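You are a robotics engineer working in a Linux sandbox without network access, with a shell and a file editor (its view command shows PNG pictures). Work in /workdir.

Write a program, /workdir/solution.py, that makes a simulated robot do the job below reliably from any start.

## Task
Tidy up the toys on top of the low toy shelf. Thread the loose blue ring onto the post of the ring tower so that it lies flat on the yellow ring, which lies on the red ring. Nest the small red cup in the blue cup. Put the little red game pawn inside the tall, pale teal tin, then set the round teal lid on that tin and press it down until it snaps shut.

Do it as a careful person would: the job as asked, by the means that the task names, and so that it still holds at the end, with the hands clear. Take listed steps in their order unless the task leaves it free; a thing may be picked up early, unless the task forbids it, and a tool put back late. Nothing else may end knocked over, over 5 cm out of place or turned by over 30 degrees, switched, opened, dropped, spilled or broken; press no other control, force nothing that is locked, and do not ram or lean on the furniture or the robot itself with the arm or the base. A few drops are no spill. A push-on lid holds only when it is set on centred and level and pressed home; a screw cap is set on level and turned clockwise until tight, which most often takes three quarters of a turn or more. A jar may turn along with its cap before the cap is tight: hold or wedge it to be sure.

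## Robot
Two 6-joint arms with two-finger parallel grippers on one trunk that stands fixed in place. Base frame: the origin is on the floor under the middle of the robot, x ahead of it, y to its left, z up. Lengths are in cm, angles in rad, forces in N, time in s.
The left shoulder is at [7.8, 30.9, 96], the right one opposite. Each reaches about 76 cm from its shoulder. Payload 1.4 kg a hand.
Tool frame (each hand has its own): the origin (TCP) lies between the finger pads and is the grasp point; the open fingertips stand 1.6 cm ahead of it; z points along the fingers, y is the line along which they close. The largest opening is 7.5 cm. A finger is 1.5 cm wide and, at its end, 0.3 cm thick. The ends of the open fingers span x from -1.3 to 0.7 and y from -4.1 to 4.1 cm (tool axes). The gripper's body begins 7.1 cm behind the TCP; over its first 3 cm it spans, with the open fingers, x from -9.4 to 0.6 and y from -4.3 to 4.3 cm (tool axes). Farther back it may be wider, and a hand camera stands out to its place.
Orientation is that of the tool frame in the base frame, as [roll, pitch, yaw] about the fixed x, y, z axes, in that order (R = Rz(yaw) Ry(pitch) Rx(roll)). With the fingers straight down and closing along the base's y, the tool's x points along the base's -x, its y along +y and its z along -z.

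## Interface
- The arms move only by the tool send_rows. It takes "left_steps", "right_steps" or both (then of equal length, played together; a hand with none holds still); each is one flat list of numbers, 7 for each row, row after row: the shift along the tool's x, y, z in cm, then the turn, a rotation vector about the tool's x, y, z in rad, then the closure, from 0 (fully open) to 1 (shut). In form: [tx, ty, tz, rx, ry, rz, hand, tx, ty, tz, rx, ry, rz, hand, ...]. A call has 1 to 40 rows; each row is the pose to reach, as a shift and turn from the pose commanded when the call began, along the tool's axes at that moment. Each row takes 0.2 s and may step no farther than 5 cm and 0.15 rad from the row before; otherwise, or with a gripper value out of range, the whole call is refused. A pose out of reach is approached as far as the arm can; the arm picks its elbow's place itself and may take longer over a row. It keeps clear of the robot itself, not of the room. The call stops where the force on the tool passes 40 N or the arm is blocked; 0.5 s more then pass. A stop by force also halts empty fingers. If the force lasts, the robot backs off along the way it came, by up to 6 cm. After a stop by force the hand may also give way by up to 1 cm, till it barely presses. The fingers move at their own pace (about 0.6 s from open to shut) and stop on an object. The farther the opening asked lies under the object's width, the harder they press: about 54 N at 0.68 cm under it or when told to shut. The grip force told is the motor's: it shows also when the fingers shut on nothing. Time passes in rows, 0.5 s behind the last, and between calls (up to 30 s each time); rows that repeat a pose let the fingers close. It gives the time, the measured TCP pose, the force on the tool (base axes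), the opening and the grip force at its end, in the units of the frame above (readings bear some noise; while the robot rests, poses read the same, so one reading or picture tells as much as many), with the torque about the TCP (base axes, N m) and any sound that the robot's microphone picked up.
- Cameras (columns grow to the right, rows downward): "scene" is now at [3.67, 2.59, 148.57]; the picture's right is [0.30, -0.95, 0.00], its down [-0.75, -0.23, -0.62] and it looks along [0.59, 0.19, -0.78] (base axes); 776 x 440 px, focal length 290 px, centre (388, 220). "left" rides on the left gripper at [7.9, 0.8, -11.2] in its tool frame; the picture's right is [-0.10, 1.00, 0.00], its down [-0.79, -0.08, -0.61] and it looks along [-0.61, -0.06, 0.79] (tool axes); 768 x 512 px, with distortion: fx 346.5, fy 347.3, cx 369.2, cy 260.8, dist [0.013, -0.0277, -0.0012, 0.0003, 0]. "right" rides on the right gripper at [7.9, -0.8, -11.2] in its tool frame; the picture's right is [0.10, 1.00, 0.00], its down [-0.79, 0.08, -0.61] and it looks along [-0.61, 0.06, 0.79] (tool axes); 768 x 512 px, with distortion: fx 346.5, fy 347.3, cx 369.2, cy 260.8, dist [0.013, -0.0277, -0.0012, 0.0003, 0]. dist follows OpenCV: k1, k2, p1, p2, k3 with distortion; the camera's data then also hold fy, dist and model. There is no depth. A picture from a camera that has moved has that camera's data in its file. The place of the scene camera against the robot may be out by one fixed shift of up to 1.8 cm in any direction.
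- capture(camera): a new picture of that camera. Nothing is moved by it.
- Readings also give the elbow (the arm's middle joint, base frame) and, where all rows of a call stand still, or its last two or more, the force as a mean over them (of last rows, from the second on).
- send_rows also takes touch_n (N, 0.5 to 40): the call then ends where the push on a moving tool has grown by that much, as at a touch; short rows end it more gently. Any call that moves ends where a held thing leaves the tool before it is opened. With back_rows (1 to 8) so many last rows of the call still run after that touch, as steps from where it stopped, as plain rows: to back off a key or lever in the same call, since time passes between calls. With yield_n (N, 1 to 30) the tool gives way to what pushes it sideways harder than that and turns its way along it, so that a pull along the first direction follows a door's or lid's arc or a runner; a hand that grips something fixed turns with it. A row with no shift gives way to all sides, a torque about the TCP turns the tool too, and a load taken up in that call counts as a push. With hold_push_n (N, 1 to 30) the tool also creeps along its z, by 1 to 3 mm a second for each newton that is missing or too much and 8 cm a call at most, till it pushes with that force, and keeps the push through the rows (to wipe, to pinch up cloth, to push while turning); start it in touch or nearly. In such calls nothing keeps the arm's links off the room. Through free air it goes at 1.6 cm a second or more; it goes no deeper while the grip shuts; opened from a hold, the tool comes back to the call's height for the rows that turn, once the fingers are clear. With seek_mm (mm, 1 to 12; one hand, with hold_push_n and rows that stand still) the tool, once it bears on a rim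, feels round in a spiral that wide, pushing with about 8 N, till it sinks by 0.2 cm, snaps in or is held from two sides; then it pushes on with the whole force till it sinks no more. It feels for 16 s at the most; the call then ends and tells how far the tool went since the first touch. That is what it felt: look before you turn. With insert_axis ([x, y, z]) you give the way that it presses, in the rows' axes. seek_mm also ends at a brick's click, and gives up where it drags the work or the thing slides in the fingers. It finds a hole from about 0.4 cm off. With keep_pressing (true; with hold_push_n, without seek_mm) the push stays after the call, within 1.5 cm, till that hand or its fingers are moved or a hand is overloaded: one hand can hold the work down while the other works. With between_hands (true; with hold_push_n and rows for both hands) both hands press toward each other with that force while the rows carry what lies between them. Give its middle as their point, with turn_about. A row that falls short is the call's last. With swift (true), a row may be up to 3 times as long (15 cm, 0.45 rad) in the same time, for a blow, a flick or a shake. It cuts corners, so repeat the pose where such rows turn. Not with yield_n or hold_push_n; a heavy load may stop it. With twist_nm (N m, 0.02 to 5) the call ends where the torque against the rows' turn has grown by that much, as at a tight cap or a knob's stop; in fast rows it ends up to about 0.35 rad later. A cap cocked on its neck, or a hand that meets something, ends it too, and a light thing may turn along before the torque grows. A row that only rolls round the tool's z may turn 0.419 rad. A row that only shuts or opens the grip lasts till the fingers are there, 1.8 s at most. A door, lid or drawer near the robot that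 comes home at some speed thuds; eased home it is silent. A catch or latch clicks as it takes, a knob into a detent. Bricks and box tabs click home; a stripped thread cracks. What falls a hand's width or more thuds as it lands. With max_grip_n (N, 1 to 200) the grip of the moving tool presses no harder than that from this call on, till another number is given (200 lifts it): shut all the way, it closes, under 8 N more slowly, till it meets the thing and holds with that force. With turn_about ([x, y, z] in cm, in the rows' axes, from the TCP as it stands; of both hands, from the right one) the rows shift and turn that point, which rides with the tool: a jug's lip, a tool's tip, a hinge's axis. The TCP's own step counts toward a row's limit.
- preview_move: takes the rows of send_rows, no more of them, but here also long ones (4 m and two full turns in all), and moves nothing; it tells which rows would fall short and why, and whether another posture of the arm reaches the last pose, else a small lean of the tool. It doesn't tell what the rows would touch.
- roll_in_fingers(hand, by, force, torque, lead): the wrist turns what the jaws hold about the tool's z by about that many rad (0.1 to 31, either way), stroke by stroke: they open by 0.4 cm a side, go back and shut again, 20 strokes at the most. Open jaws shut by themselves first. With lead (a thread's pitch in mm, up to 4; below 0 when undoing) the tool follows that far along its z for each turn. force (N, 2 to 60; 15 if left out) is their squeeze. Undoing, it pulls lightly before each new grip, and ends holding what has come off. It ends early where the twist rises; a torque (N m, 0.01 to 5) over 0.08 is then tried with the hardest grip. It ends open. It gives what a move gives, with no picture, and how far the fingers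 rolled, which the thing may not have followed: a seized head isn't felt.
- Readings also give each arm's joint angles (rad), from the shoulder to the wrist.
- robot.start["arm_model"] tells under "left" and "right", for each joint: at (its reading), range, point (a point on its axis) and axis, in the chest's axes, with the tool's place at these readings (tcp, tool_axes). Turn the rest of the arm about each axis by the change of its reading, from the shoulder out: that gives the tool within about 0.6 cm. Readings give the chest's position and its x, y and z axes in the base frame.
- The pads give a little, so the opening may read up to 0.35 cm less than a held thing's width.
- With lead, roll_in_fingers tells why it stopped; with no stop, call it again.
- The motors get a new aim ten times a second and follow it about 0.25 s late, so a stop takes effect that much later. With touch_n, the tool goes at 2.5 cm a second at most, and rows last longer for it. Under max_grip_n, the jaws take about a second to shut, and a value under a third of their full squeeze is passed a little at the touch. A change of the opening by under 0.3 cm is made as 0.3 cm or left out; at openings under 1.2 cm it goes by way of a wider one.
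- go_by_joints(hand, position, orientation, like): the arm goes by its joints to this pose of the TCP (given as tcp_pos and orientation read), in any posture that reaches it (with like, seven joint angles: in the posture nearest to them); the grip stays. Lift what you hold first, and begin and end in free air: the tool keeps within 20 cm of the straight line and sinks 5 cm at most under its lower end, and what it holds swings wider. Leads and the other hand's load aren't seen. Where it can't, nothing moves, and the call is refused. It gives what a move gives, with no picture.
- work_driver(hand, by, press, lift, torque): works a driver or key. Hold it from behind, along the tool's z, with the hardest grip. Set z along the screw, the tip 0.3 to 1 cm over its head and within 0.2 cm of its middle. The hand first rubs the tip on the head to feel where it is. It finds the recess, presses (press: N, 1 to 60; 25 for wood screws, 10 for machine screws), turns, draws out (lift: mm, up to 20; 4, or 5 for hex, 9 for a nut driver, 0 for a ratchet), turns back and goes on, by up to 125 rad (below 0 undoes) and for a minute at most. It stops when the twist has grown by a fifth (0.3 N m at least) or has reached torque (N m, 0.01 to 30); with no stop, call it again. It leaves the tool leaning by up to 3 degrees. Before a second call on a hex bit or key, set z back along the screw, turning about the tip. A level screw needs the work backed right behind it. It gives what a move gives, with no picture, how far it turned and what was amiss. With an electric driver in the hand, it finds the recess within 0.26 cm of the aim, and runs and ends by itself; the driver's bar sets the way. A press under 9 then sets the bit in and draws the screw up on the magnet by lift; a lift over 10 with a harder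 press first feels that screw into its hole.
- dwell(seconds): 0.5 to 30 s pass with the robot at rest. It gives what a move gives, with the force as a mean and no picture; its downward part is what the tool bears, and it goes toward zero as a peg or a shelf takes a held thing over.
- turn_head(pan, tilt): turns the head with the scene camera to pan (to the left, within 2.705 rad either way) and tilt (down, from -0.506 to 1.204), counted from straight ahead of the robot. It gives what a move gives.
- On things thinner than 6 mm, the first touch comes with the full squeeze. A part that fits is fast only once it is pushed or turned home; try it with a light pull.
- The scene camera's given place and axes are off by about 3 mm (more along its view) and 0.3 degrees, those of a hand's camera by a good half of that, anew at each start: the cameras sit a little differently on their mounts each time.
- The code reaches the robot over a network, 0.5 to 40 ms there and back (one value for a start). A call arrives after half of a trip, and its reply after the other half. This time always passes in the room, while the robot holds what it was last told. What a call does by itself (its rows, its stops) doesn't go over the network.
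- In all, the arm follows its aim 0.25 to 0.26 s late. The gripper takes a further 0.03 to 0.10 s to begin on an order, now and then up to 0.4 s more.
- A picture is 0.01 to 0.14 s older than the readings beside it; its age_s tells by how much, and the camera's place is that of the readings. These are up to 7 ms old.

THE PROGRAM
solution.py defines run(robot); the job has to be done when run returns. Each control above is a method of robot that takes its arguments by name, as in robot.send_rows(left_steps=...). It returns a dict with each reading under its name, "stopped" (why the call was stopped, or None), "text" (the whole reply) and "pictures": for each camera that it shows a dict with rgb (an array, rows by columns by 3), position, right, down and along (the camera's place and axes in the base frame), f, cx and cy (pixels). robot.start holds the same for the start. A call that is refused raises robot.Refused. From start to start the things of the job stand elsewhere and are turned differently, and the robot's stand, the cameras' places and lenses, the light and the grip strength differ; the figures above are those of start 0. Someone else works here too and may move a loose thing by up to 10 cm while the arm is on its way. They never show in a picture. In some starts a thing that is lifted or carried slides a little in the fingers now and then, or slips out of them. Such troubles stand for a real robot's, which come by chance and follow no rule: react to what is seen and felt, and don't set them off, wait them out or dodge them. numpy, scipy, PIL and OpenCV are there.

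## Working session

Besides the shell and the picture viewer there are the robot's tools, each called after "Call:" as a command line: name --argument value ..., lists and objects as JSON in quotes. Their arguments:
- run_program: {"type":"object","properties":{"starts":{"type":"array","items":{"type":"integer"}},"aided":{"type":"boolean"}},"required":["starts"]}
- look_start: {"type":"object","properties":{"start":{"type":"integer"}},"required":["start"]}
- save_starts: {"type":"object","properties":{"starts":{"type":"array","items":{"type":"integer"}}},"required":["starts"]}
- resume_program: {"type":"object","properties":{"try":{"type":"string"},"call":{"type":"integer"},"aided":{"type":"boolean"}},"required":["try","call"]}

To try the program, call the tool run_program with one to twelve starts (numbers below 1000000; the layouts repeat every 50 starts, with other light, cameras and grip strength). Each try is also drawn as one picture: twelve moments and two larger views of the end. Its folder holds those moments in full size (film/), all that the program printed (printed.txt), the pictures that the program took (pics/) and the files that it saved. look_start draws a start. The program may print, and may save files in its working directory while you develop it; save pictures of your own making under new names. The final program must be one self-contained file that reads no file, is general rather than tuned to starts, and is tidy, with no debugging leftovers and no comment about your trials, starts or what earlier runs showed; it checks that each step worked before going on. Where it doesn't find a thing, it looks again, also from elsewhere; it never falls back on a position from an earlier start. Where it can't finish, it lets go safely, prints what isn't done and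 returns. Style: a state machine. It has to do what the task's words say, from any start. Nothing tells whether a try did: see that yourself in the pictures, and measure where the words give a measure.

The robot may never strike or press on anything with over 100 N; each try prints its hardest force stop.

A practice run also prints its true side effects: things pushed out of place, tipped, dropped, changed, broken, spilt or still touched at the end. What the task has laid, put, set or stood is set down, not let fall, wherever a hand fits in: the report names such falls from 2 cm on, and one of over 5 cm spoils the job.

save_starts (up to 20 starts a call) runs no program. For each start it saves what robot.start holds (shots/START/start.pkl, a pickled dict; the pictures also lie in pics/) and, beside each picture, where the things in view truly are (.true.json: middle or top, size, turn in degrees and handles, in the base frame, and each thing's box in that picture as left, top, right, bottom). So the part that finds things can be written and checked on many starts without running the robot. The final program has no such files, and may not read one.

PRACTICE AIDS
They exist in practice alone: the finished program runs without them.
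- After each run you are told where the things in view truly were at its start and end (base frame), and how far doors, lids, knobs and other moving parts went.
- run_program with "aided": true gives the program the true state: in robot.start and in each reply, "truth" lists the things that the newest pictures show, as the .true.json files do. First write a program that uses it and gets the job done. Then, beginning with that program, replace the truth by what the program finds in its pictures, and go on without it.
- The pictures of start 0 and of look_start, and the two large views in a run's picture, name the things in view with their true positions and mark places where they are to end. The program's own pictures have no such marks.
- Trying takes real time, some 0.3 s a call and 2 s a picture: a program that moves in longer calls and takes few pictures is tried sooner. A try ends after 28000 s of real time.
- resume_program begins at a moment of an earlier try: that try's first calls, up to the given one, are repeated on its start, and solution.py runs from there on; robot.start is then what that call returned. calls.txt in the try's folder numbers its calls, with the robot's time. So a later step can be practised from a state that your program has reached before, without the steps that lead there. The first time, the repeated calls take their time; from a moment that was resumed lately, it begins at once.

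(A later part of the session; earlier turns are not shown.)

```bash
cd /workdir; ls; wc -l src/*.py; cat mk.sh; cat src/a_base.py src/b_shapes.py
```

```text
__pycache__
an10.py
an11.py
an12.py
an3.py
an4.py
an5.py
an6.py
an7.py
an7.txt
an8.py
an9.py
built.py
cal1.py
cal2.py
cal3.py
cal4.py
cal5.py
carve.py
dev.py
e1.py
e10.py
e2.py
e3.py
e4.py
e5.py
e6.py
e7.py
e8.py
e9.py
err007.pkl
exp_ctl.py
hooks.py
kin.py
lib0.py
mk.sh
mont.py
ov.py
pics
runs
shots
solution.py
src
src_v1
start0
summ.py
t_draw.py
t_find.py
t_held.py
t_held2.py
t_mount.py
t_plan.py
t_zoom.py
tab.py
tmp.pkl
v
vox.pkl
   78 src/a_base.py
   83 src/b_shapes.py
  249 src/c_vision.py
  103 src/d_shelf.py
  114 src/e_hand_shape.py
  193 src/f_hand.py
  226 src/g_plan.py
  370 src/h_tidier.py
 1416 total
#!/bin/bash
cd /workdir; cat src/*.py > built.py; cat built.py "$@" > solution.py; python -m py_compile solution.py && wc -l solution.py
"""Tidies the toy shelf: ring on the tower, cup in cup, pawn in the tin, lid on the tin.

Lengths are in cm, angles in rad, poses are 4 x 4 matrices in the base frame.
"""
from collections import Counter
from contextlib import suppress
from dataclasses import dataclass, replace
from enum import Enum, auto
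from functools import cache

import cv2
import numpy as np
from scipy.linalg import block_diag
from scipy.spatial.transform import Rotation

UP = np.array([0.0, 0.0, 1.0])
SHELF_TOP = 70.0


# ----------------------------------------------------------------------------- geometry

def turn(vector):
    return cv2.Rodrigues(np.asarray(vector, float))[0]


def turn_vector(matrix):
    return Rotation.from_matrix(matrix).as_rotvec()


def frame(place, axes=None):
    pose = np.eye(4)
    pose[:3, 3] = place
    if axes is not None:
        pose[:3, :3] = axes
    return pose


def inverse(pose):
    axes = pose[:3, :3].T
    return frame(-axes @ pose[:3, 3], axes)


def carry(pose, points):
    return np.asarray(points) @ pose[:3, :3].T + pose[:3, 3]


def shifted(pose, shift):
    return frame(pose[:3, 3] + shift, pose[:3, :3])


def nudged(pose, change):
    """The pose shifted by change[:3] and turned about its origin by change[3:]."""
    return frame(pose[:3, 3] + change[:3], turn(change[3:]) @ pose[:3, :3])


def change_to(goal, pose):
    """The change that nudges the pose to the goal."""
    return np.r_[goal[:3, 3] - pose[:3, 3], turn_vector(goal[:3, :3] @ pose[:3, :3].T)]


def length(vector):
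    return float(np.linalg.norm(vector))


def turn_onto(start, end):
    """The least turn that takes one unit vector onto another."""
    axis = np.cross(start, end)
    return turn(axis * np.arctan2(length(axis), start @ end) / (length(axis) + 1e-12))


def spread(aside, up, lean, about):
    """The covariance of a pose that is in doubt by these amounts."""
    return np.diag(np.array([aside, aside, up, lean, lean, about]) ** 2)


def box_corners(xs, ys, zs):
    return np.array([(x, y, z) for x in xs for y in ys for z in zs], float)


# ----------------------------------------------------------------------------- the toys

@dataclass
class Part:
    """A convex solid of revolution, given by (radius, height) pairs, or a flat opening."""
    look: str
    profile: list

    def __post_init__(self):
        self.radii, self.heights = np.array(self.profile, float).T
        self.is_opening = len(self.profile) == 1
        angles = np.linspace(0, 2 * np.pi, 48, endpoint=False)
        self.points = np.vstack([np.c_[r * np.cos(angles), r * np.sin(angles), np.full(48, z)]
                                 for r, z in self.profile])


SHAPES = {
    "ring": [Part("blue", [(2.85, 0), (3.18, 0.32), (3.19, 1.42), (2.92, 1.76)]),
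             Part("dark", [(1.27, 1.8)])],
    "tower": [Part("yellow", [(3.66, 3.5), (3.9, 3.78), (3.89, 4.83), (3.62, 5.18)]),
              Part("red", [(4.3, 1.68), (4.52, 1.9), (4.54, 3.06), (4.35, 3.38)]),
              Part("plain", [(0.9, 5.2), (0.9, 12.0)]),
              Part(None, [(5.5, 0), (5.5, 1.6)])],
    "red cup": [Part("red", [(2.02, 0), (2.37, 1.08), (2.54, 4.03)])],
    "blue cup": [Part("blue", [(2.35, 0), (2.8, 1.22), (2.94, 4.2)])],
    "pawn": [Part("red", [(1.25, 0), (1.27, 0.42), (0.42, 1.27)]),
             Part("red", [(0.45, 1.3), (0.36, 2.9)]),
             Part("red", [(0.42, 2.9), (0.7, 3.43), (0.28, 4.3)])],
    "tin": [Part("dark", [(4.9, 12.82)]),
            Part("teal", [(5.02, 0), (5.0, 12.8)])],
    "lid": [Part("teal", [(5.12, 0.05), (5.14, 1.05)]),
            Part("teal", [(1.02, 2.45), (1.25, 2.72), (1.22, 3.25)]),
            Part(None, [(0.6, 1.05), (0.6, 2.45)])],
    "plant": [Part(None, [(10.0, 0), (18.0, 12.0), (18.0, 32.0)])],
}
TOYS = ("tower", "tin", "lid", "blue cup", "ring", "red cup", "pawn")


@dataclass
class Thing:
    """A toy. Its frame lies in the middle of its foot, with z along its axis."""
    name: str
    pose: np.ndarray
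    parts: list = None

    def __post_init__(self):
        self.parts = self.parts or SHAPES[self.name]

    @property
    def place(self):
        return self.pose[:3, 3]

    @property
    def axis(self):
        return self.pose[:3, 2]

    @property
    def radius(self):
        return max(part.radii.max() for part in self.parts)

    @property
    def height(self):
        return max(part.heights.max() for part in self.parts)

    @property
    def points(self):
        return carry(self.pose, np.vstack([part.points[::4] for part in self.parts]))

    def distance(self, points):
        """About how far the points lie outside the thing, taken as solid."""
        local = carry(inverse(self.pose), points)
        out, up = np.hypot(local[..., 0], local[..., 1]), local[..., 2]
        nearest = np.inf
        for part in self.parts:
            if not part.is_opening:
                aside = out - np.interp(up, part.heights, part.radii)
                beyond = np.maximum(part.heights[0] - up, up - part.heights[-1])
                gap = np.where((aside > 0) & (beyond > 0), np.hypot(aside, beyond),
                               np.maximum(aside, beyond))
                nearest = np.minimum(nearest, gap)
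        return nearest
```

```bash
cd /workdir; cat src/c_vision.py src/d_shelf.py
```

```text
# ----------------------------------------------------------------------------- pictures

LEAST_CONTRAST = {"red": 0.2, "blue": 0.25, "yellow": 0.2, "teal": 0.045, "dark": 0.45, "plain": 0.16}


def likeness(look, colours):
    """How much the colours have of a look, largely regardless of the light's strength."""
    red, green, blue = colours[..., 0], colours[..., 1], colours[..., 2]
    if look == "red":
        return (red - green) / (red + green + 12)
    if look == "blue":
        return (blue - red) / (blue + red + 12)
    if look == "teal":
        return np.minimum((green - red) / (green + red + 20), 0.12)
    if look == "yellow":
        return (green - blue) / (green + blue + 40) - 2 * np.maximum(likeness("red", colours) - 0.17, 0)
    return -np.log(red + green + blue + 30)


class View:
    """A picture with its camera. blind marks the pixels that the robot itself covers."""

    def __init__(self, picture):
        axes = np.column_stack([picture["right"], picture["down"], picture["along"]])
        self.pose = frame(picture["position"], Rotation.from_matrix(axes).as_matrix())
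        self.focal = np.array([picture["f"], picture.get("fy", picture["f"])])
        self.centre = np.array([picture["cx"], picture["cy"]])
        self.distortion = np.array(picture.get("dist", np.zeros(5)), float)
        self.image = np.asarray(picture["rgb"], np.float32)[..., :3]
        self.blind = np.zeros(self.image.shape[:2], np.uint8)

    def project(self, points):
        local = carry(inverse(self.pose), points)
        x, y = (local[..., :2] / np.maximum(local[..., 2:], 0.5)).T
        k1, k2, p1, p2, k3 = self.distortion
        square = np.minimum(x * x + y * y, 2.2)
        gain = 1 + square * (k1 + square * (k2 + square * k3))
        bent = np.array([x * gain + 2 * p1 * x * y + p2 * (square + 2 * x * x),
                         y * gain + 2 * p2 * x * y + p1 * (square + 2 * y * y)])
        return bent.T * self.focal + self.centre

    def depth(self, points):
        return (points - self.pose[:3, 3]) @ self.pose[:3, 2]

    def on_level(self, pixels, height):
        """Where the rays through the pixels meet the level plane of that height."""
        flat = (np.asarray(pixels, float).reshape(-1, 1, 2) - self.centre) / self.focal
        flat = cv2.undistortPoints(flat, np.eye(3), self.distortion).reshape(-1, 2)
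        rays = np.c_[flat, np.ones(len(flat))] @ self.pose[:3, :3].T
        return self.pose[:3, 3] + rays * (height - self.pose[2, 3]) / rays[:, 2:]

    def colours(self, pixels):
        pixels = pixels.astype(np.float32)
        return cv2.remap(self.image, pixels[..., 0], pixels[..., 1], cv2.INTER_LINEAR,
                         borderMode=cv2.BORDER_REPLICATE)

    def shows(self, pixels):
        rows, columns = self.blind.shape
        x, y = np.round(pixels).astype(int).T
        inside = (x > 3) & (x < columns - 4) & (y > 3) & (y < rows - 4)
        return (inside & (self.blind[np.clip(y, 0, rows - 1), np.clip(x, 0, columns - 1)] == 0)).T

    def paint(self, mask, points, margin=0, value=1):
        """Fills the convex hull of the points in the mask."""
        points = points[self.depth(points) > 1]
        if len(points) > 2:
            hull = cv2.convexHull(np.round(self.project(points) * 8).astype(np.int32))
            cv2.fillConvexPoly(mask, hull, value, shift=3)
            if margin:
                cv2.polylines(mask, [hull], True, value, 2 * margin, shift=3)


def hidden(eye, points, things):
    """Which of the points have one of the things between them and the eye."""
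    covered = np.zeros(len(points), bool)
    reach = np.linalg.norm(points - eye, axis=1)
    rays = (points - eye) / reach[:, None]
    for thing in things:
        middle = thing.place + thing.axis * thing.height / 2 - eye
        along = rays @ middle
        chord = thing.radius ** 2 + thing.height ** 2 / 4 - (middle @ middle - along ** 2)
        half = np.sqrt(np.maximum(chord, 0))
        first, last = along - half, np.minimum(along + half, reach - 0.1)
        near = np.flatnonzero((chord > 0) & (last > first))
        if len(near):
            steps = np.linspace(first[near], last[near], 24).T
            covered[near] |= (thing.distance(eye + rays[near, None] * steps[..., None]) < -0.05).any(axis=1)
    return covered


def outline(view, thing, part):
    """Points along the part's outline in the picture, and the outward normals there."""
    points = carry(thing.pose, part.points)
    eye = carry(inverse(thing.pose), view.pose[:3, 3])
    if view.depth(points).min() < 1 or (part.is_opening and eye[2] < part.heights[0] + 2):
        return np.zeros((0, 3)), np.zeros((0, 2))
    pixels = view.project(points)
    order = cv2.convexHull(pixels.astype(np.float32), returnPoints=False).ravel()
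    order = np.r_[order, order[0]]
    sides = np.diff(pixels[order], axis=0)
    spans = np.linalg.norm(sides, axis=1) + 1e-9
    walked = np.r_[0, np.cumsum(spans)]
    stops = np.linspace(0, walked[-1], int(np.clip(walked[-1] / 4, 16, 100)), endpoint=False) + 0.01
    side = np.searchsorted(walked, stops) - 1
    share = ((stops - walked[side]) / spans[side])[:, None]
    normals = np.c_[sides[side, 1], -sides[side, 0]] / spans[side, None]
    return points[order[side]] * (1 - share) + points[order[side + 1]] * share, normals


def find_edges(view, look, pixels, normals, reach):
    """How far along each normal the edge of that look lies (px), nan where there is none."""
    offsets = np.arange(-reach - 4, reach + 5)
    lines = pixels[:, None] + normals[:, None] * offsets[:, None]
    across = normals[:, None, ::-1] * [1, -1]
    colours = sum(view.colours(lines + across * k) for k in (-1, 0, 1)) / 3
    inner = (colours[:, 1:-7] + colours[:, 2:-6]) / 2
    outer = (colours[:, 6:-2] + colours[:, 7:-1]) / 2
    if look == "plain":
        contrast = np.linalg.norm(np.log((inner + 15) / (outer + 15)), axis=2)
    else:
        contrast = likeness(look, inner) - likeness(look, outer)
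    sharpness = np.linalg.norm(colours[:, 5:-3] - colours[:, 3:-5], axis=2)
    sharpness /= np.linalg.norm(inner - outer, axis=2) + 5
    merit = contrast * np.minimum(sharpness, 1) * (1 - 0.4 * (offsets[4:-4] / reach) ** 2)
    best = np.argmax(np.where(view.shows(lines[:, 4:-4]), merit, -1), axis=1)
    each = np.arange(len(pixels))
    step = inner[each, best] - outer[each, best]
    window = colours[each[:, None], best[:, None] + np.arange(2, 7)] - outer[each, best][:, None]
    filled = np.einsum("nkc,nc->nk", window, step) / ((step ** 2).sum(axis=1)[:, None] + 1e-6)
    found = offsets[best + 4] + np.clip(filled, 0, 1).sum(axis=1) - 2.5
    least = LEAST_CONTRAST[look] * (1 if reach > 4 else 0.6)
    good = (contrast[each, best] > least) & (best > 0) & (best < 2 * reach)
    return np.where(good, found, np.nan)


def backdrop(view, part, things):
    """A mask of where other parts of the same colour show, against which the part has no edge."""
    mask = np.zeros_like(view.blind)
    for thing in sorted(things, key=lambda thing: -view.depth(thing.place)):
        alike = [other for other in thing.parts if other is not part and other.look == part.look]
        for other in alike:
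            view.paint(mask, carry(thing.pose, other.points))
        for other in thing.parts:
            if alike and other.is_opening:
                view.paint(mask, carry(thing.pose, other.points), value=0)
    return mask


def measure(view, thing, things, reach):
    """The thing's visible outline points, their normals, and the offsets to the edges found."""
    found = [(np.zeros((0, 3)), np.zeros((0, 2)), np.zeros(0))]
    for part in thing.parts:
        if part.look is None or (part.look == "plain" and reach > 5):
            continue
        points, normals = outline(view, thing, part)
        pixels = view.project(points)
        keep = view.shows(pixels)
        keep[keep] = ~hidden(view.pose[:3, 3], points[keep], things)
        if not part.is_opening and keep.any():
            x, y = np.round(pixels[keep] + 2 * normals[keep]).astype(int).T
            keep[keep] = backdrop(view, part, things)[y, x] == 0
        if keep.any():
            found.append((points[keep], normals[keep],
                          find_edges(view, part.look, pixels[keep], normals[keep], reach)))
    return [np.concatenate(column) for column in zip(*found)]


@dataclass
class Match:
    """How many outline points of a thing should show, and how many lie on an edge."""
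    expected: int = 0
    confirmed: float = 0.0

    @property
    def share(self):
        return self.confirmed / max(self.expected, 1)

    @property
    def is_fair(self):
        return self.confirmed > 10 and self.share > 0.35


@dataclass
class Fit:
    """The matches by name, the change of the camera's pose, and the doubt left about that."""
    matches: dict
    change: np.ndarray
    doubt: np.ndarray

    @property
    def confirmed(self):
        return sum(match.confirmed for match in self.matches.values())


def pixel_slopes(view, points, normals):
    """How fast each point's pixel moves along its normal as the point moves in space."""
    local = carry(inverse(view.pose), points)
    along = normals * view.focal / local[:, 2:]
    return np.c_[along, -(along * local[:, :2]).sum(axis=1) / local[:, 2]] @ view.pose[:3, :3].T


def robust_step(rows, misses, prior, total, reach):
    """One least-squares step that passes over stray edges, and the information behind it."""
    step = np.zeros(len(prior))
    for scale in np.geomspace(reach, max(reach / 6, 0.7), 5):
        weights = 1 / (1 + ((misses - rows @ step) / scale) ** 2) ** 2 / max(scale, 1.2) ** 2
        information = (rows.T * weights) @ rows + prior
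        step = np.linalg.solve(information, rows.T @ (weights * misses) - prior @ total)
    return step, information


def fit_view(view, things, doubts, reaches, camera_doubt=None, pivot=(0, 0, 0), held=None):
    """Moves the camera and the things till their outlines lie on the picture's edges.

    doubts gives for each thing to be fitted the covariance of its pose, and camera_doubt that
    of the camera, which turns about the pivot. The held thing rides with the camera.
    """
    fitted = [thing for thing in things if thing.name in doubts]
    camera_doubt = 1e-10 * np.eye(6) if camera_doubt is None else camera_doubt
    prior = np.linalg.inv(block_diag(camera_doubt, *[doubts[thing.name] for thing in fitted]))
    total, pivot, matches = np.zeros(len(prior)), frame(pivot), {}
    for reach in reaches:
        rows, misses, owners, slack = [np.zeros((0, len(prior)))], [np.zeros(0)], [], []
        for k, thing in enumerate(fitted):
            points, normals, offsets = measure(view, thing, things, reach)
            matches[thing.name] = Match(len(points))
            seen = np.isfinite(offsets)
            points, slopes = points[seen], pixel_slopes(view, points[seen], normals[seen])
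            row = np.zeros((len(points), len(prior)))
            row[:, 6 * k + 6:6 * k + 12] = np.c_[slopes, np.cross(points - thing.place, slopes)]
            if thing is not held:
                row[:, :6] = -np.c_[slopes, np.cross(points - pivot[:3, 3], slopes)]
            rows.append(row)
            misses.append(offsets[seen])
            owners += [thing.name] * len(points)
            slack.extend(np.hypot(0.8, 0.07 * np.linalg.norm(slopes, axis=1)))
        rows, misses = np.vstack(rows), np.concatenate(misses)
        step, information = robust_step(rows, misses, prior, total, reach)
        for name, miss in zip(owners, (misses - rows @ step) / slack):
            matches[name].confirmed += np.exp(-miss ** 2 / 2)
        total += step
        for k, thing in enumerate(fitted):
            thing.pose = nudged(thing.pose, step[6 * k + 6:6 * k + 12])
        motion = nudged(pivot, step[:6]) @ inverse(pivot)
        view.pose, pivot = motion @ view.pose, frame(carry(motion, pivot[:3, 3]))
        if held is not None:
            held.pose = motion @ held.pose
    return Fit(matches, total[:6], np.linalg.inv(information)[:6, :6])


# ----------------------------------------------------------------------------- the shelf

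SHELF_DEPTH = 31.0
WOOD = np.array([1.19, 1.0, 0.6])
ON_SHELF = spread(1.5, 0.01, 0.001, 0.001)


def level_grid(xs, ys):
    return np.stack(np.broadcast_arrays(xs[:, None], ys[None], SHELF_TOP), axis=-1)


class Shelf:
    """The shelf's top, which reaches from front to the wall at back, and the things on it."""

    def __init__(self, view):
        xs = np.arange(45, 95, 0.5)
        colours = view.colours(view.project(level_grid(xs, np.arange(-25.0, 30.0))))
        greyness = np.median(likeness("blue", colours), axis=1)
        self.back = xs[1:-1][np.argmax(greyness[2:] - greyness[:-2])]
        self.front = self.back - SHELF_DEPTH
        self.things = {}
        self.shapes = dict(SHAPES)
        self.gains = {}

    def balance(self, view, camera):
        """Takes the camera's colour cast out of the view, as judged by the shelf's wood."""
        if camera not in self.gains:
            grid = level_grid(np.arange(self.front + 5, self.back - 5), np.arange(-25.0, 30.0))
            pixels = view.project(grid.reshape(-1, 3))
            wood = np.median(view.colours(pixels[None])[0][view.shows(pixels)], axis=0)
            self.gains[camera] = np.clip(WOOD * wood[1] / wood, 0.7, 1.4).astype(np.float32)
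        view.image = view.image * self.gains[camera]

    def find_plant(self, view):
        """Marks the room that the pot plant's leaves take."""
        red, green, blue = np.moveaxis(view.image, 2, 0)
        leaves = ((green > 1.08 * red) & (green > 1.5 * blue) & (green > 25)).astype(np.uint8)
        count, labels, stats, _ = cv2.connectedComponentsWithStats(cv2.dilate(leaves, np.ones((9, 9))))
        for label in sorted(range(1, count), key=lambda label: -stats[label, cv2.CC_STAT_AREA]):
            points = view.on_level(np.argwhere((labels == label) & (leaves > 0))[:, ::-1], SHELF_TOP + 22)
            x, y = np.median(points[:, 0]), np.percentile(points[:, 1], 1) + 16
            if len(points) > 400 and self.front < x < self.back:
                self.things["plant"] = Thing("plant", frame([x, y, SHELF_TOP]))
                return

    def join(self, name, target):
        """Makes a toy that has been put away a part of the one that bears it."""
        thing, bearer = self.things.pop(name), self.things[target]
        rise = thing.place[2] - bearer.place[2]
        added = [Part(part.look, [(radius, height + rise) for radius, height in part.profile])
                 for part in thing.parts if not part.is_opening]
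        bearer.parts = self.shapes[target] = bearer.parts + added

    def likely_places(self, view, thing, count):
        """The places where a patch of the thing's colour and size stands out most."""
        part = thing.parts[0]
        grid = level_grid(np.arange(self.front - 1, self.back, 0.7), np.arange(-50, 45, 0.7))
        places = grid.reshape(-1, 3)
        for other in self.things.values():
            if other.name != "plant":
                places = places[other.distance(places + 0.3 * UP) > 0.6 * part.radii.min()]
        low, high = (0, thing.height) if thing.name == "pawn" else part.heights[[0, -1]]
        middles = places + UP * (low + high) / 2
        rays = middles - view.pose[:3, 3]
        rays /= np.linalg.norm(rays, axis=1)[:, None]
        steep, flat = -rays[:, 2:], np.linalg.norm(rays[:, :2], axis=1)[:, None] + 1e-6
        right = np.cross(rays, UP) / flat
        up = np.cross(right, rays) * (part.radii.max() * steep + (high - low) / 2 * flat)
        angles = np.linspace(0, 2 * np.pi, 10, endpoint=False)[:, None]
        rim = right[:, None] * part.radii.max() * np.cos(angles) + up[:, None] * np.sin(angles)
        inner, outer = (view.project(middles[:, None] + size * rim) for size in (0.55, 1.4))
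        contrast = likeness(part.look, view.colours(inner)) - likeness(part.look, view.colours(outer))
        merit = (contrast * view.shows(inner)).mean(axis=1)
        found = []
        while len(found) < count and merit.max() > 0.3 * LEAST_CONTRAST[part.look]:
            found.append(places[np.argmax(merit)])
            merit[np.linalg.norm(places - found[-1], axis=1) < part.radii.max() + 1] = 0
        return found

    def candidates(self, view, name):
        """Things of that name that fit the view, each with the weight of its evidence."""
        for place in self.likely_places(view, Thing(name, np.eye(4), self.shapes[name]), 4):
            thing = Thing(name, frame(place), self.shapes[name])
            scale = view.focal[0] / view.depth(place)
            reaches = [max(3, round(scale * reach)) for reach in (1.6, 1.0, 0.6, 0.3, 0, 0)]
            match = fit_view(view, [thing, *self.things.values()], {name: ON_SHELF}, reaches).matches[name]
            if match.share > 0.5 and match.confirmed > 9:
                yield 2 * match.confirmed - match.expected, thing

    def search(self, view, names):
        """Finds those things in the view, the surest first."""
        for name in names:
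            self.things.pop(name, None)
        for _ in range(2):
            found = [candidate for name in names if name not in self.things
                     for candidate in self.candidates(view, name)]
            for _, thing in sorted(found, key=lambda candidate: -candidate[0]):
                foot = thing.place + 0.3 * UP
                room = min((other.distance(foot) for other in self.things.values()), default=np.inf)
                if thing.name not in self.things and room > 0.5 * thing.radius:
                    self.things[thing.name] = thing
```

```bash
cd /workdir; cat src/e_hand_shape.py src/f_hand.py
```

```text
# ----------------------------------------------------------------------------- the robot's shape

FULL_OPENING = 7.5
# Cuts through a finger in the tool frame: z, least x, greatest x, thickness.
FINGER_CUTS = [(1.6, -0.4, 0.6, 0.3), (1.0, -1.2, 0.6, 0.4), (-1.05, -3.0, 0.6, 0.85),
               (-4.3, -6.8, 0.6, 2.3), (-5.3, -9.3, 0.6, 2.8), (-7.1, -9.4, 0.6, 2.8)]
# Edges of an open finger that its camera sees, as lines through points in the tool frame.
FINGER_EDGES = [[(0.6, 4.1, 1.2), (0.6, 4.49, -0.95), (0.6, 6.0, -4.65)],
                [(-4.0, 3.94, -2.2), (-2.0, 3.8, -0.1), (-1.4, 3.79, 0.6)]]


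def gripper_pieces(opening):
    """Convex pieces, by their corners in the tool frame, that make up fingers and slides."""
    pieces = [box_corners((-9.4, 0.6), (-4.4, 4.4), (-5.8, -8.6))]
    for side in (-1, 1):
        cuts = [box_corners((low, high), side * (opening / 2 + np.array([0, thick])), [z])
                for z, low, high, thick in FINGER_CUTS]
        pieces += [np.vstack(pair) for pair in zip(cuts, cuts[1:])]
    return pieces


@cache
def finger_points(opening):
    """Points on the fingers' outer faces, in the tool frame."""
    cuts = np.array(FINGER_CUTS[::-1]).T
    points = []
    for z in np.arange(1.6, -5.9, -0.5):
        low, high, thick = (np.interp(z, cuts[0], column) for column in cuts[1:])
        points += [(x, side * (opening / 2 + thick), z) for side in (-1, 1)
                   for x in np.linspace(low, high, int(high - low) + 2)]
    return np.array(points)


# Balls (x, y, z, radius) in the tool frame that take in the gripper's body and its camera.
BODY_BALLS = np.array(
    [(x, y, -6.6, 0.5) for x in np.linspace(-8.9, 0.1, 10) for y in np.linspace(-3.9, 3.9, 9)]
    + [(x, y, -9.0, 1.2) for x in np.linspace(-8.2, -0.6, 4) for y in (-3.2, 0, 3.2)]
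    + [(x, 0, -12.0, 1.4) for x in (0.0, 2.0, 4.0, 6.0)]
    + [(8.5, y, -12.0, 2.3) for y in (-0.8, 0.8)]
    + [(-4.4, 0, z, 3.4) for z in (-11.0, -14.0)])


class Arm:
    """Kinematics. The joints are swing, shoulder, elbow, wrist pitch, wrist side and roll."""
    SHOULDER_OUT, UPPER, FORE, FORE_BEND, WRIST, HAND, TCP_ASIDE = 2.0, 26.4, 25.22, 0.2402, 7.4, 16.63, 4.4
    LOW = np.array([-2.0, -1.53, 0.36, -1.53, -1.53, -2.05])
    HIGH = np.array([2.0, 2.05, 3.05, 1.53, 1.53, 2.05])

    def __init__(self, start, side):
        points = np.array(start["arm_model"][side]["point"]) + start["chest position"]
        self.base = np.r_[points[0, :2], points[1, 2]]

    def chain(self, joints):
        """The tool's pose, the joints' places and their axes."""
        swing, shoulder, elbow, pitch, side, roll = joints
        out = np.array([np.cos(swing), np.sin(swing), 0])
        aside = np.array([-out[1], out[0], 0])

        def leaning(angle):
            return np.sin(angle) * out + np.cos(angle) * UP

        link, under = leaning(shoulder + elbow + pitch), leaning(shoulder + elbow + pitch + np.pi / 2)
        places = np.cumsum([self.base, self.SHOULDER_OUT * out, self.UPPER * leaning(shoulder),
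                            self.FORE * leaning(shoulder + elbow - self.FORE_BEND),
                            self.WRIST * link, np.zeros(3)], axis=0)
        z = np.cos(side) * link + np.sin(side) * aside
        across = np.cos(side) * aside - np.sin(side) * link
        x = np.cos(roll) * under + np.sin(roll) * across
        y = np.cos(roll) * across - np.sin(roll) * under
        pose = frame(places[5] + self.HAND * z + self.TCP_ASIDE * x, np.column_stack([x, y, z]))
        return pose, places, np.array([UP, aside, aside, aside, -under, z])

    def pose(self, joints):
        return self.chain(joints)[0]

    def joints(self, pose):
        """The joints for a pose; for one beyond reach, those with the elbow straight."""
        x, _, z, place = pose[:3].T
        wrist = place - self.HAND * z - self.TCP_ASIDE * x - self.base
        swing = np.arctan2(wrist[1], wrist[0])
        out = np.array([np.cos(swing), np.sin(swing), 0])
        aside = np.array([-out[1], out[0], 0])
        side, lean = np.arcsin(z @ aside), np.arctan2(z @ out, z[2]) % (2 * np.pi)
        link, under = np.sin(lean) * out + np.cos(lean) * UP, np.cos(lean) * out - np.sin(lean) * UP
        roll = np.arctan2(x @ (np.cos(side) * aside - np.sin(side) * link), x @ under)
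        far = wrist @ out - self.SHOULDER_OUT - self.WRIST * np.sin(lean)
        high = wrist[2] - self.WRIST * np.cos(lean)
        cosine = (far ** 2 + high ** 2 - self.UPPER ** 2 - self.FORE ** 2) / (2 * self.UPPER * self.FORE)
        bend = np.arccos(np.clip(cosine, -1, 1))
        shoulder = np.arctan2(far, high) - np.arctan2(self.FORE * np.sin(bend),
                                                      self.UPPER + self.FORE * np.cos(bend))
        elbow = bend + self.FORE_BEND
        return np.array([swing, shoulder, elbow, lean - shoulder - elbow, side, roll])

    def leeway(self, joints):
        """How far the joints are from their limits."""
        return float(np.minimum(joints - self.LOW, self.HIGH - joints).min())

    def link_balls(self, joints):
        """Balls (x, y, z, radius) that take in the forearm and the wrist."""
        _, places, axes = self.chain(joints)
        middles = [(places[2] + places[3]) / 2, places[3], places[4], places[4] + 6.5 * axes[4]]
        return np.c_[middles, [4.0, 5.0, 4.5, 5.0]]

    def jacobian(self, joints):
        pose, places, axes = self.chain(joints)
        return np.vstack([np.cross(axes, pose[:3, 3] - places).T, axes.T])


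def tool_axes(tilt, heading):
    """Fingers down, then leaning by tilt toward the heading; they close along a level line."""
    return turn(heading * UP) @ turn([0, -tilt, 0]) @ np.diag([-1.0, 1.0, -1.0])



# ----------------------------------------------------------------------------- a hand

STIFFNESS = np.array([8000, 8000, 8000, 2000, 1000, 1000])  # N cm / rad
FRICTION_LAG = np.array([0.003, 0.015, 0.007, 0.009, 0.003, 0.003])
BACKLASH = np.array([0.0017, 0.0006, 0.0003, 0.0004, 0.0009, 0.0005])
WOBBLE = spread(0.2, 0.2, 0.005, 0.005)
RUN_UP = 2.8


class Setback(Exception):
    """A step has not worked out."""


class Hand:
    """An arm with its gripper and camera.

    The tool's true pose follows from the joints' readings and twelve errors: an offset for each
    joint and a change of the pose as a whole. A Kalman filter learns them from the pictures.
    """

    def __init__(self, robot, side):
        self.robot, self.side, self.reply = robot, side, robot.start
        self.arm = Arm(robot.start, side)
        self.inward = 1 if side == "right" else -1
        self.aim = self.arm.pose(self.joints)
        self.mount = inverse(self.aim) @ View(robot.start["pictures"][side]).pose
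        self.way = np.ones(6)
        self.trim = np.zeros(3)
        self.sounds = ""
        self.opening = FULL_OPENING
        self.errors = np.zeros(12)
        slopes = self.arm.jacobian([0, 0.3, 1.6, 1.0, 0, 0])[:3]
        offsets = np.linalg.inv(np.eye(6) / 0.07 ** 2 + slopes.T @ slopes / 0.8 ** 2)
        self.doubt = block_diag(offsets, spread(1.5, 0.3, 0.004, 0.008))
        self.has_looked = False

    # ---- where it is

    def take(self, reply):
        self.reply = reply
        self.sounds += str(reply.get("heard") or "")

    def reading(self, name):
        return self.reply[f"{self.side}_{name}"]

    @property
    def joints(self):
        swing, shoulder, _, elbow, pitch, side, roll = self.reading("joint angles")
        return np.array([self.inward * swing, shoulder, elbow, pitch,
                         self.inward * (np.pi / 2 - side), self.inward * roll])

    @property
    def offsets(self):
        return self.errors[:6] - BACKLASH * self.way

    def pose_at(self, joints):
        return nudged(self.arm.pose(joints + self.offsets), self.errors[6:])

    @property
    def pose(self):
        return self.pose_at(self.joints)

    def joints_for(self, pose):
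        return self.arm.joints(nudged(pose, -self.errors[6:])) - self.offsets

    def leeway(self, pose):
        joints = self.joints_for(pose)
        return min(self.arm.leeway(joints), self.arm.leeway(joints + self.offsets))

    def error_slopes(self):
        return np.c_[self.arm.jacobian(self.joints + self.offsets), np.eye(6)]

    def pose_doubt(self):
        return self.error_slopes() @ self.doubt @ self.error_slopes().T

    def learn(self, pose, doubt):
        """Takes in the tool's pose as a picture has shown it."""
        gain = self.doubt @ self.error_slopes().T @ np.linalg.inv(self.pose_doubt())
        self.doubt = self.doubt + gain @ (doubt - self.pose_doubt()) @ gain.T
        self.errors += gain @ change_to(pose, self.pose)
        self.errors[6:] += change_to(pose, self.pose)
        self.has_looked = True

    # ---- its camera

    def view(self):
        view = View(self.robot.capture(camera=self.side)["pictures"][self.side])
        view.pose = self.pose @ self.mount
        if not self.has_looked:
            self.find_fingers(view)
        for piece in gripper_pieces(self.reading("gripper_width")):
            view.paint(view.blind, carry(self.pose, piece), margin=6)
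        return view

    def find_fingers(self, view):
        """Corrects the camera's place on the gripper by the edges of the open fingers."""
        tool, total = self.pose, np.zeros(3)
        for reach in (16, 10, 6, 4):
            rows, misses = [], []
            for edge, side in ((edge, side) for edge in FINGER_EDGES for side in (-1, 1)):
                line = np.vstack([np.linspace(*ends, 8, endpoint=False) for ends in zip(edge, edge[1:])])
                points = carry(tool, line * [1, side, 1])
                pixels = view.project(points)
                normals = np.gradient(pixels, axis=0)[:, ::-1] * [side, -side]
                normals /= np.linalg.norm(normals, axis=1)[:, None]
                offsets = find_edges(view, "dark", pixels, normals, reach)
                rows.extend(-pixel_slopes(view, points, normals)[np.isfinite(offsets)])
                misses.extend(offsets[np.isfinite(offsets)])
            step, _ = robust_step(np.reshape(rows, (-1, 3)), np.array(misses), np.eye(3) / 0.15 ** 2,
                                  total, reach)
            total += step
            view.pose = shifted(view.pose, step)
        self.mount = inverse(tool) @ view.pose

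    # ---- its moves

    def send(self, poses, **options):
        """Commands the poses in turn. A stop is a setback."""
        steps = []
        for start, end in zip([self.aim, *poses], poses):
            change = change_to(end, start)
            count = int(max(length(change[:3]) / 4.5, length(change[3:]) / 0.13)) + 1
            steps += [nudged(start, change * (k + 1) / count) for k in range(count)]
        for first in range(0, len(steps), 40):
            rows = []
            for pose in steps[first:first + 40]:
                local = inverse(self.aim) @ pose
                rows += [*local[:3, 3], *turn_vector(local[:3, :3]), 1 - self.opening / FULL_OPENING]
            self.take(self.robot.send_rows(**{f"{self.side}_steps": list(map(float, rows))}, **options))
            self.aim = pose
            if stop := self.reply["stopped"]:
                self.reset_aim()
                raise Setback(f"the {self.side} arm was stopped: {stop}")

    def reset_aim(self):
        """Makes the pose that the arm has its commanded pose, which a stop leaves unknown."""
        place, angles = self.reading("tcp_pos"), self.reading("orientation")
        self.aim = frame(place, Rotation.from_euler("xyz", angles).as_matrix())
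        self.take(self.robot.go_by_joints(hand=self.side, position=place, orientation=angles,
                                          like=self.reading("joint angles")))

    def follow(self, path):
        """Takes the joints along the path, each led by the lag that its friction causes."""
        start, lead, poses = self.joints, np.zeros(6), []
        for last, joints in zip([start, *path], path):
            lead = np.clip(lead + joints - last, -FRICTION_LAG, FRICTION_LAG)
            poses.append(self.arm.pose(np.clip(joints + lead, Arm.LOW - 0.03, Arm.HIGH)))
        self.way = np.where(np.abs(lead) > 0.002, np.sign(lead), self.way)
        self.doubt[6:, 6:] += WOBBLE * np.clip(np.abs(path[-1] - start).max() / 0.3, 0.1, 1)
        self.send([*poses, poses[-1]])

    def swing_to(self, joints, pace=2.5):
        """Goes by the joints, easing in and out, at about pace cm a row."""
        start, self.trim = self.joints, np.zeros(3)
        poses = [self.arm.pose(between) for between in np.linspace(start, joints, 9)]
        changes = np.array([change_to(*pair) for pair in zip(poses, poses[1:])])
        extent = np.linalg.norm(changes * [1, 1, 1, 28, 28, 28], axis=1).sum()
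        self.follow([start + (joints - start) * share for share in easing(extent / pace)])

    def slide_to(self, pose, pace=0.8):
        """Goes along a straight line, easing in and out, at about pace cm a row."""
        start = self.pose
        change = change_to(shifted(pose, self.trim), start)
        extent = length(change * [1, 1, 1, 15, 15, 15])
        self.follow([np.clip(self.joints_for(nudged(start, change * share)), Arm.LOW, Arm.HIGH)
                     for share in easing(extent / pace)])

    def approach(self, pose, way_back):
        """Comes to the pose with a run-up, since the joints stick and jump in short moves.

        What friction leaves of the way is much the same each time, and is made up for in the next.
        """
        if change_to(self.pose, pose)[:3] @ way_back < 0.6 * RUN_UP:
            self.slide_to(shifted(pose, RUN_UP * way_back))
        self.slide_to(pose)
        self.trim = np.clip(self.trim + 0.6 * change_to(pose, self.pose)[:3], -0.5, 0.5)

    def push_down(self, force):
        """Aims each joint so far past its place that the tool pushes straight down."""
        aim = self.joints - self.arm.jacobian(self.joints)[2] * force / STIFFNESS
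        start = self.arm.joints(self.aim)
        self.send([self.arm.pose(start + (aim - start) * share) for share in (0.25, 0.5, 0.75, 1, 1, 1)])

    def set_fingers(self, opening, force=30):
        self.opening = opening
        self.send([self.aim] * 2, max_grip_n=force)


def easing(rows):
    """Shares of a way, one for each of at least so many rows, with a soft start and end."""
    return (1 - np.cos(np.linspace(0, np.pi, int(rows) + 3)[1:])) / 2
```

```bash
cd /workdir; cat src/g_plan.py
```

```text
# ----------------------------------------------------------------------------- planning

PARKED = np.array([-0.6, -0.35, 1.85, 1.4, 0, 0])
OVERLOOKING = np.array([0.45, -0.1, 1.95, 0.95, 0, 0])
TILTS = np.radians(np.arange(10, 63, 4))
HEADINGS = np.radians([0, -12, 12, -25, 25, -40, 40, -60, 60])
TRAVEL_HEIGHT = SHELF_TOP + 16
STAND_OFF = 7.0
HOVER = 1.0


@dataclass(frozen=True)
class Job:
    """The thing is gripped at grip_height, where it is so wide, bite cm behind the fingertips.

    Its foot has to pass the target's rim and go down to the seat. A target's wall, given by its
    radius, may keep the fingers from taking it all the way.
    """
    wording: str
    thing: str
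    target: str
    width: float
    grip_height: float
    bite: float
    force: float
    rim: float
    seat: float
    tolerance: float
    wall: float = 0.0
    best_tilt: float = 0.4

    @property
    def opening(self):
        return min(self.width + 2.4, FULL_OPENING)

    @property
    def release_opening(self):
        return min(self.width + 1.0, FULL_OPENING)

    def grip(self, tilt):
        """The thing's pose in the tool frame when a tool that leans by tilt takes it."""
        axes = tool_axes(tilt, 0).T
        pad = np.array([0.1 - 0.42 * self.bite, 0, 1.6 - 0.91 * self.bite])
        return frame(pad - self.grip_height * axes[:, 2], axes)


RING = Job("thread the blue ring onto the post", "ring", "tower",
           width=6.4, grip_height=1.45, bite=0.9, force=25, rim=12.0, seat=5.2, tolerance=0.12)
CUP = Job("nest the red cup in the blue cup", "red cup", "blue cup",
          width=5.1, grip_height=3.95, bite=0.9, force=15, rim=4.2, seat=0.9, tolerance=0.2, wall=2.85)
PAWN = Job("put the pawn in the tin", "pawn", "tin",
           width=1.4, grip_height=3.45, bite=0.6, force=20, rim=12.8, seat=0.4, tolerance=0.2, wall=4.92)
LID = Job("press the lid onto the tin", "lid", "tin",
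          width=2.46, grip_height=3.0, bite=1.3, force=45, rim=12.8, seat=12.8, tolerance=0.1, best_tilt=0.55)
JOBS = (RING, CUP, PAWN, LID)


def tool_for(grip, foot, heading):
    """The tool's pose that has the gripped thing upright with its foot at that place."""
    axes = tool_axes(0, heading)
    axes = turn_onto(axes @ grip[:3, 2], UP) @ axes
    return frame(foot - axes @ grip[:3, 3], axes)


def way_back(pose):
    """The direction halfway between upward and backward along the fingers."""
    way = UP - pose[:3, 2]
    return way / length(way)


def backed(pose, distance):
    return shifted(pose, distance * way_back(pose))


def loose_holds(load):
    """Frames under a load that need not stay upright, one for each way to hold it over a place."""
    for tilt in TILTS:
        axes = tool_axes(tilt, 0)
        points = load @ axes.T
        foot = np.r_[points[:, :2].mean(axis=0), points[:, 2].min()]
        for ahead in (-0.8, 0, 0.8, 1.6):
            yield frame((foot - [ahead, 0, 0]) @ axes, axes.T)


@dataclass
class Stance:
    """How a hand stands at a place: its heading, the frame that it sets there, and how high."""
    merit: float
    heading: float = 0.0
    hold: np.ndarray = None
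    height: float = 0.0


class Planner:
    """Finds poses and ways for a hand that keep clear of the shelf, the wall and the things."""

    def __init__(self, shelf, hand):
        self.shelf, self.hand = shelf, hand

    def gaps(self, path, opening, load=None, near=()):
        """The least gap at each of the joint positions. load has points in the tool frame.

        Fingers and load may touch the things named near, and then the shelf as well.
        """
        hand = self.hand
        tips = finger_points(round(opening, 1))
        tips = tips if load is None else np.vstack([tips, load])
        local = np.vstack([np.c_[tips, np.zeros(len(tips))], BODY_BALLS])
        balls = np.array([np.vstack([np.c_[carry(hand.pose_at(joints), local[:, :3]), local[:, 3]],
                                     hand.arm.link_balls(joints + hand.offsets) + [*hand.errors[6:9], 0]])
                          for joints in path])
        points, spared = balls[..., :3], np.where(np.arange(balls.shape[1]) < len(tips), 100.0, 0)
        gaps = np.minimum(self.shelf.back - points[..., 0], points[..., 2] - SHELF_TOP + spared * bool(near))
        for thing in self.shelf.things.values():
            close = np.hypot(*(points[..., :2] - thing.place[:2]).T).T < thing.radius + 9
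            distances = thing.distance(points[close]) + (spared * close)[close] * (thing.name in near)
            gaps[close] = np.minimum(gaps[close], distances)
        return (gaps - balls[..., 3]).min(axis=1)

    def merit(self, poses, thing, opening, load=None):
        """How good a row of poses at the thing is. The last one is to give a view of it."""
        leeway = min(map(self.hand.leeway, poses))
        if leeway < 0.04:
            return -np.inf
        gap = self.gaps(map(self.hand.joints_for, poses), opening, load, near=[thing.name]).min()
        others = [other for other in self.shelf.things.values() if other is not thing]
        covered = hidden((poses[-1] @ self.hand.mount)[:3, 3], thing.points, others).mean()
        return min(gap, 2.0) + 2 * min(gap - 0.8, 0) + 5 * min(leeway, 0.35) - 3 * covered

    def headings(self, place):
        """Headings to try at a place, each with its cost."""
        x, y, _ = place - self.hand.arm.base
        return [(np.arctan2(y, x) + heading, 0.4 * abs(heading)) for heading in HEADINGS]

    def pick_stance(self, job, grip):
        thing, best = self.shelf.things[job.thing], Stance(-np.inf)
        for heading, cost in self.headings(thing.place):
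            if 3.75 - cost > best.merit:
                pose = tool_for(grip, thing.place, heading)
                poses = [backed(pose, distance) for distance in (0, STAND_OFF / 2, STAND_OFF)]
                stance = Stance(self.merit(poses, thing, job.opening) - cost, heading)
                best = max(best, stance, key=lambda stance: stance.merit)
        return best

    def place_stance(self, job, grip):
        target, best = self.shelf.things[job.target], Stance(-np.inf)
        load = Thing(job.thing, grip).points
        holds = [(self.lowest_foot(job, hold), hold) for hold in (loose_holds(load) if job is PAWN else [grip])]
        for height, hold in sorted(holds, key=lambda pair: pair[0]):
            fall = max(height - job.seat - 2.5, 0)
            for heading, cost in self.headings(target.place):
                if 3.75 - cost - fall > best.merit:
                    pose = tool_for(hold, target.place + UP * height, heading)
                    hover = shifted(pose, UP * (job.rim + HOVER - height))
                    if self.hand.leeway(pose) > 0.04:
                        poses = [hover] if job is PAWN else [pose, hover]
                        merit = self.merit(poses, target, job.release_opening, load) - cost - fall
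                        best = max(best, Stance(merit, heading, hold, height), key=lambda stance: stance.merit)
        return best

    @staticmethod
    def lowest_foot(job, hold):
        """How low the held frame can go in the target before the gripper comes near its wall."""
        if not job.wall:
            return job.seat
        fingers = finger_points(job.release_opening)
        balls = np.vstack([np.c_[fingers, np.zeros(len(fingers))], BODY_BALLS])
        points = carry(inverse(hold), balls[:, :3])
        over_wall = np.abs(np.hypot(points[:, 0], points[:, 1]) - job.wall) < balls[:, 3] + 0.5
        return max(job.seat, (job.rim + 0.3 - points[:, 2] + balls[:, 3])[over_wall].max(initial=0))

    def retreats(self, joints, load):
        """Ways, as lists of joint positions, that lead from a place to above the tall toys."""
        pose = self.hand.pose_at(joints)
        rise = TRAVEL_HEIGHT - carry(pose, finger_points(0) if load is None else load)[:, 2].min()
        ways = [UP - back * pose[:3, 2] for back in (0, 1, 3)]
        raised = [np.clip(self.hand.joints_for(shifted(pose, way * max(rise, 4) / way[2])),
                          Arm.LOW + 0.05, Arm.HIGH - 0.05) for way in ways]
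        folded = np.r_[joints[0], PARKED[1:]]
        return [[]] * int(rise < 1.5) + [[stop] for stop in raised] + [[raised[1], folded], [folded]]

    def route(self, goal, load=None):
        """The joint positions by which the hand gets to the goal on the shortest clear way."""
        start, opening = self.hand.joints, self.hand.opening
        routes = [np.array([start, *out, *back[::-1], goal])
                  for out in self.retreats(start, load) for back in self.retreats(goal, load)]
        ends = self.gaps([start, goal], opening, load)
        shortfalls = []
        routes.sort(key=lambda route: np.linalg.norm(np.diff(route, axis=0), axis=1).sum() + 0.1 * len(route))
        for route in routes:
            path = np.vstack([np.linspace(a, b, int(length(b - a) / 0.06) + 2) for a, b in zip(route, route[1:])])
            from_ends = np.linalg.norm(path[:, None] - [start, goal], axis=2)
            wanted = np.minimum((ends - 0.2 + 6 * from_ends).min(axis=1), 2.5)
            shortfalls.append((wanted - self.gaps(path, opening, load)).max())
            if shortfalls[-1] < 0:
                break
        if min(shortfalls) > 1.5:
            raise Setback(f"the {self.hand.side} hand has no clear way")
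        return routes[np.argmin(shortfalls)][1:]


@dataclass
class Plan:
    merit: float
    hand: Hand
    grip: np.ndarray
    heading: float


def plan_job(shelf, hands, job):
    """The hand, grip and heading with which the thing is best taken and put away."""
    plans = []
    for hand in hands:
        planner = Planner(shelf, hand)
        for tilt in TILTS:
            grip = job.grip(tilt)
            pick = planner.pick_stance(job, grip)
            if pick.merit > -1:
                merit = pick.merit + planner.place_stance(job, grip).merit - abs(tilt - job.best_tilt)
                plans.append(Plan(merit, hand, grip, pick.heading))
    best = max(plans, key=lambda plan: plan.merit, default=None)
    if best is None or best.merit < 0:
        raise Setback("no hand can get at the toys")
    return best
```

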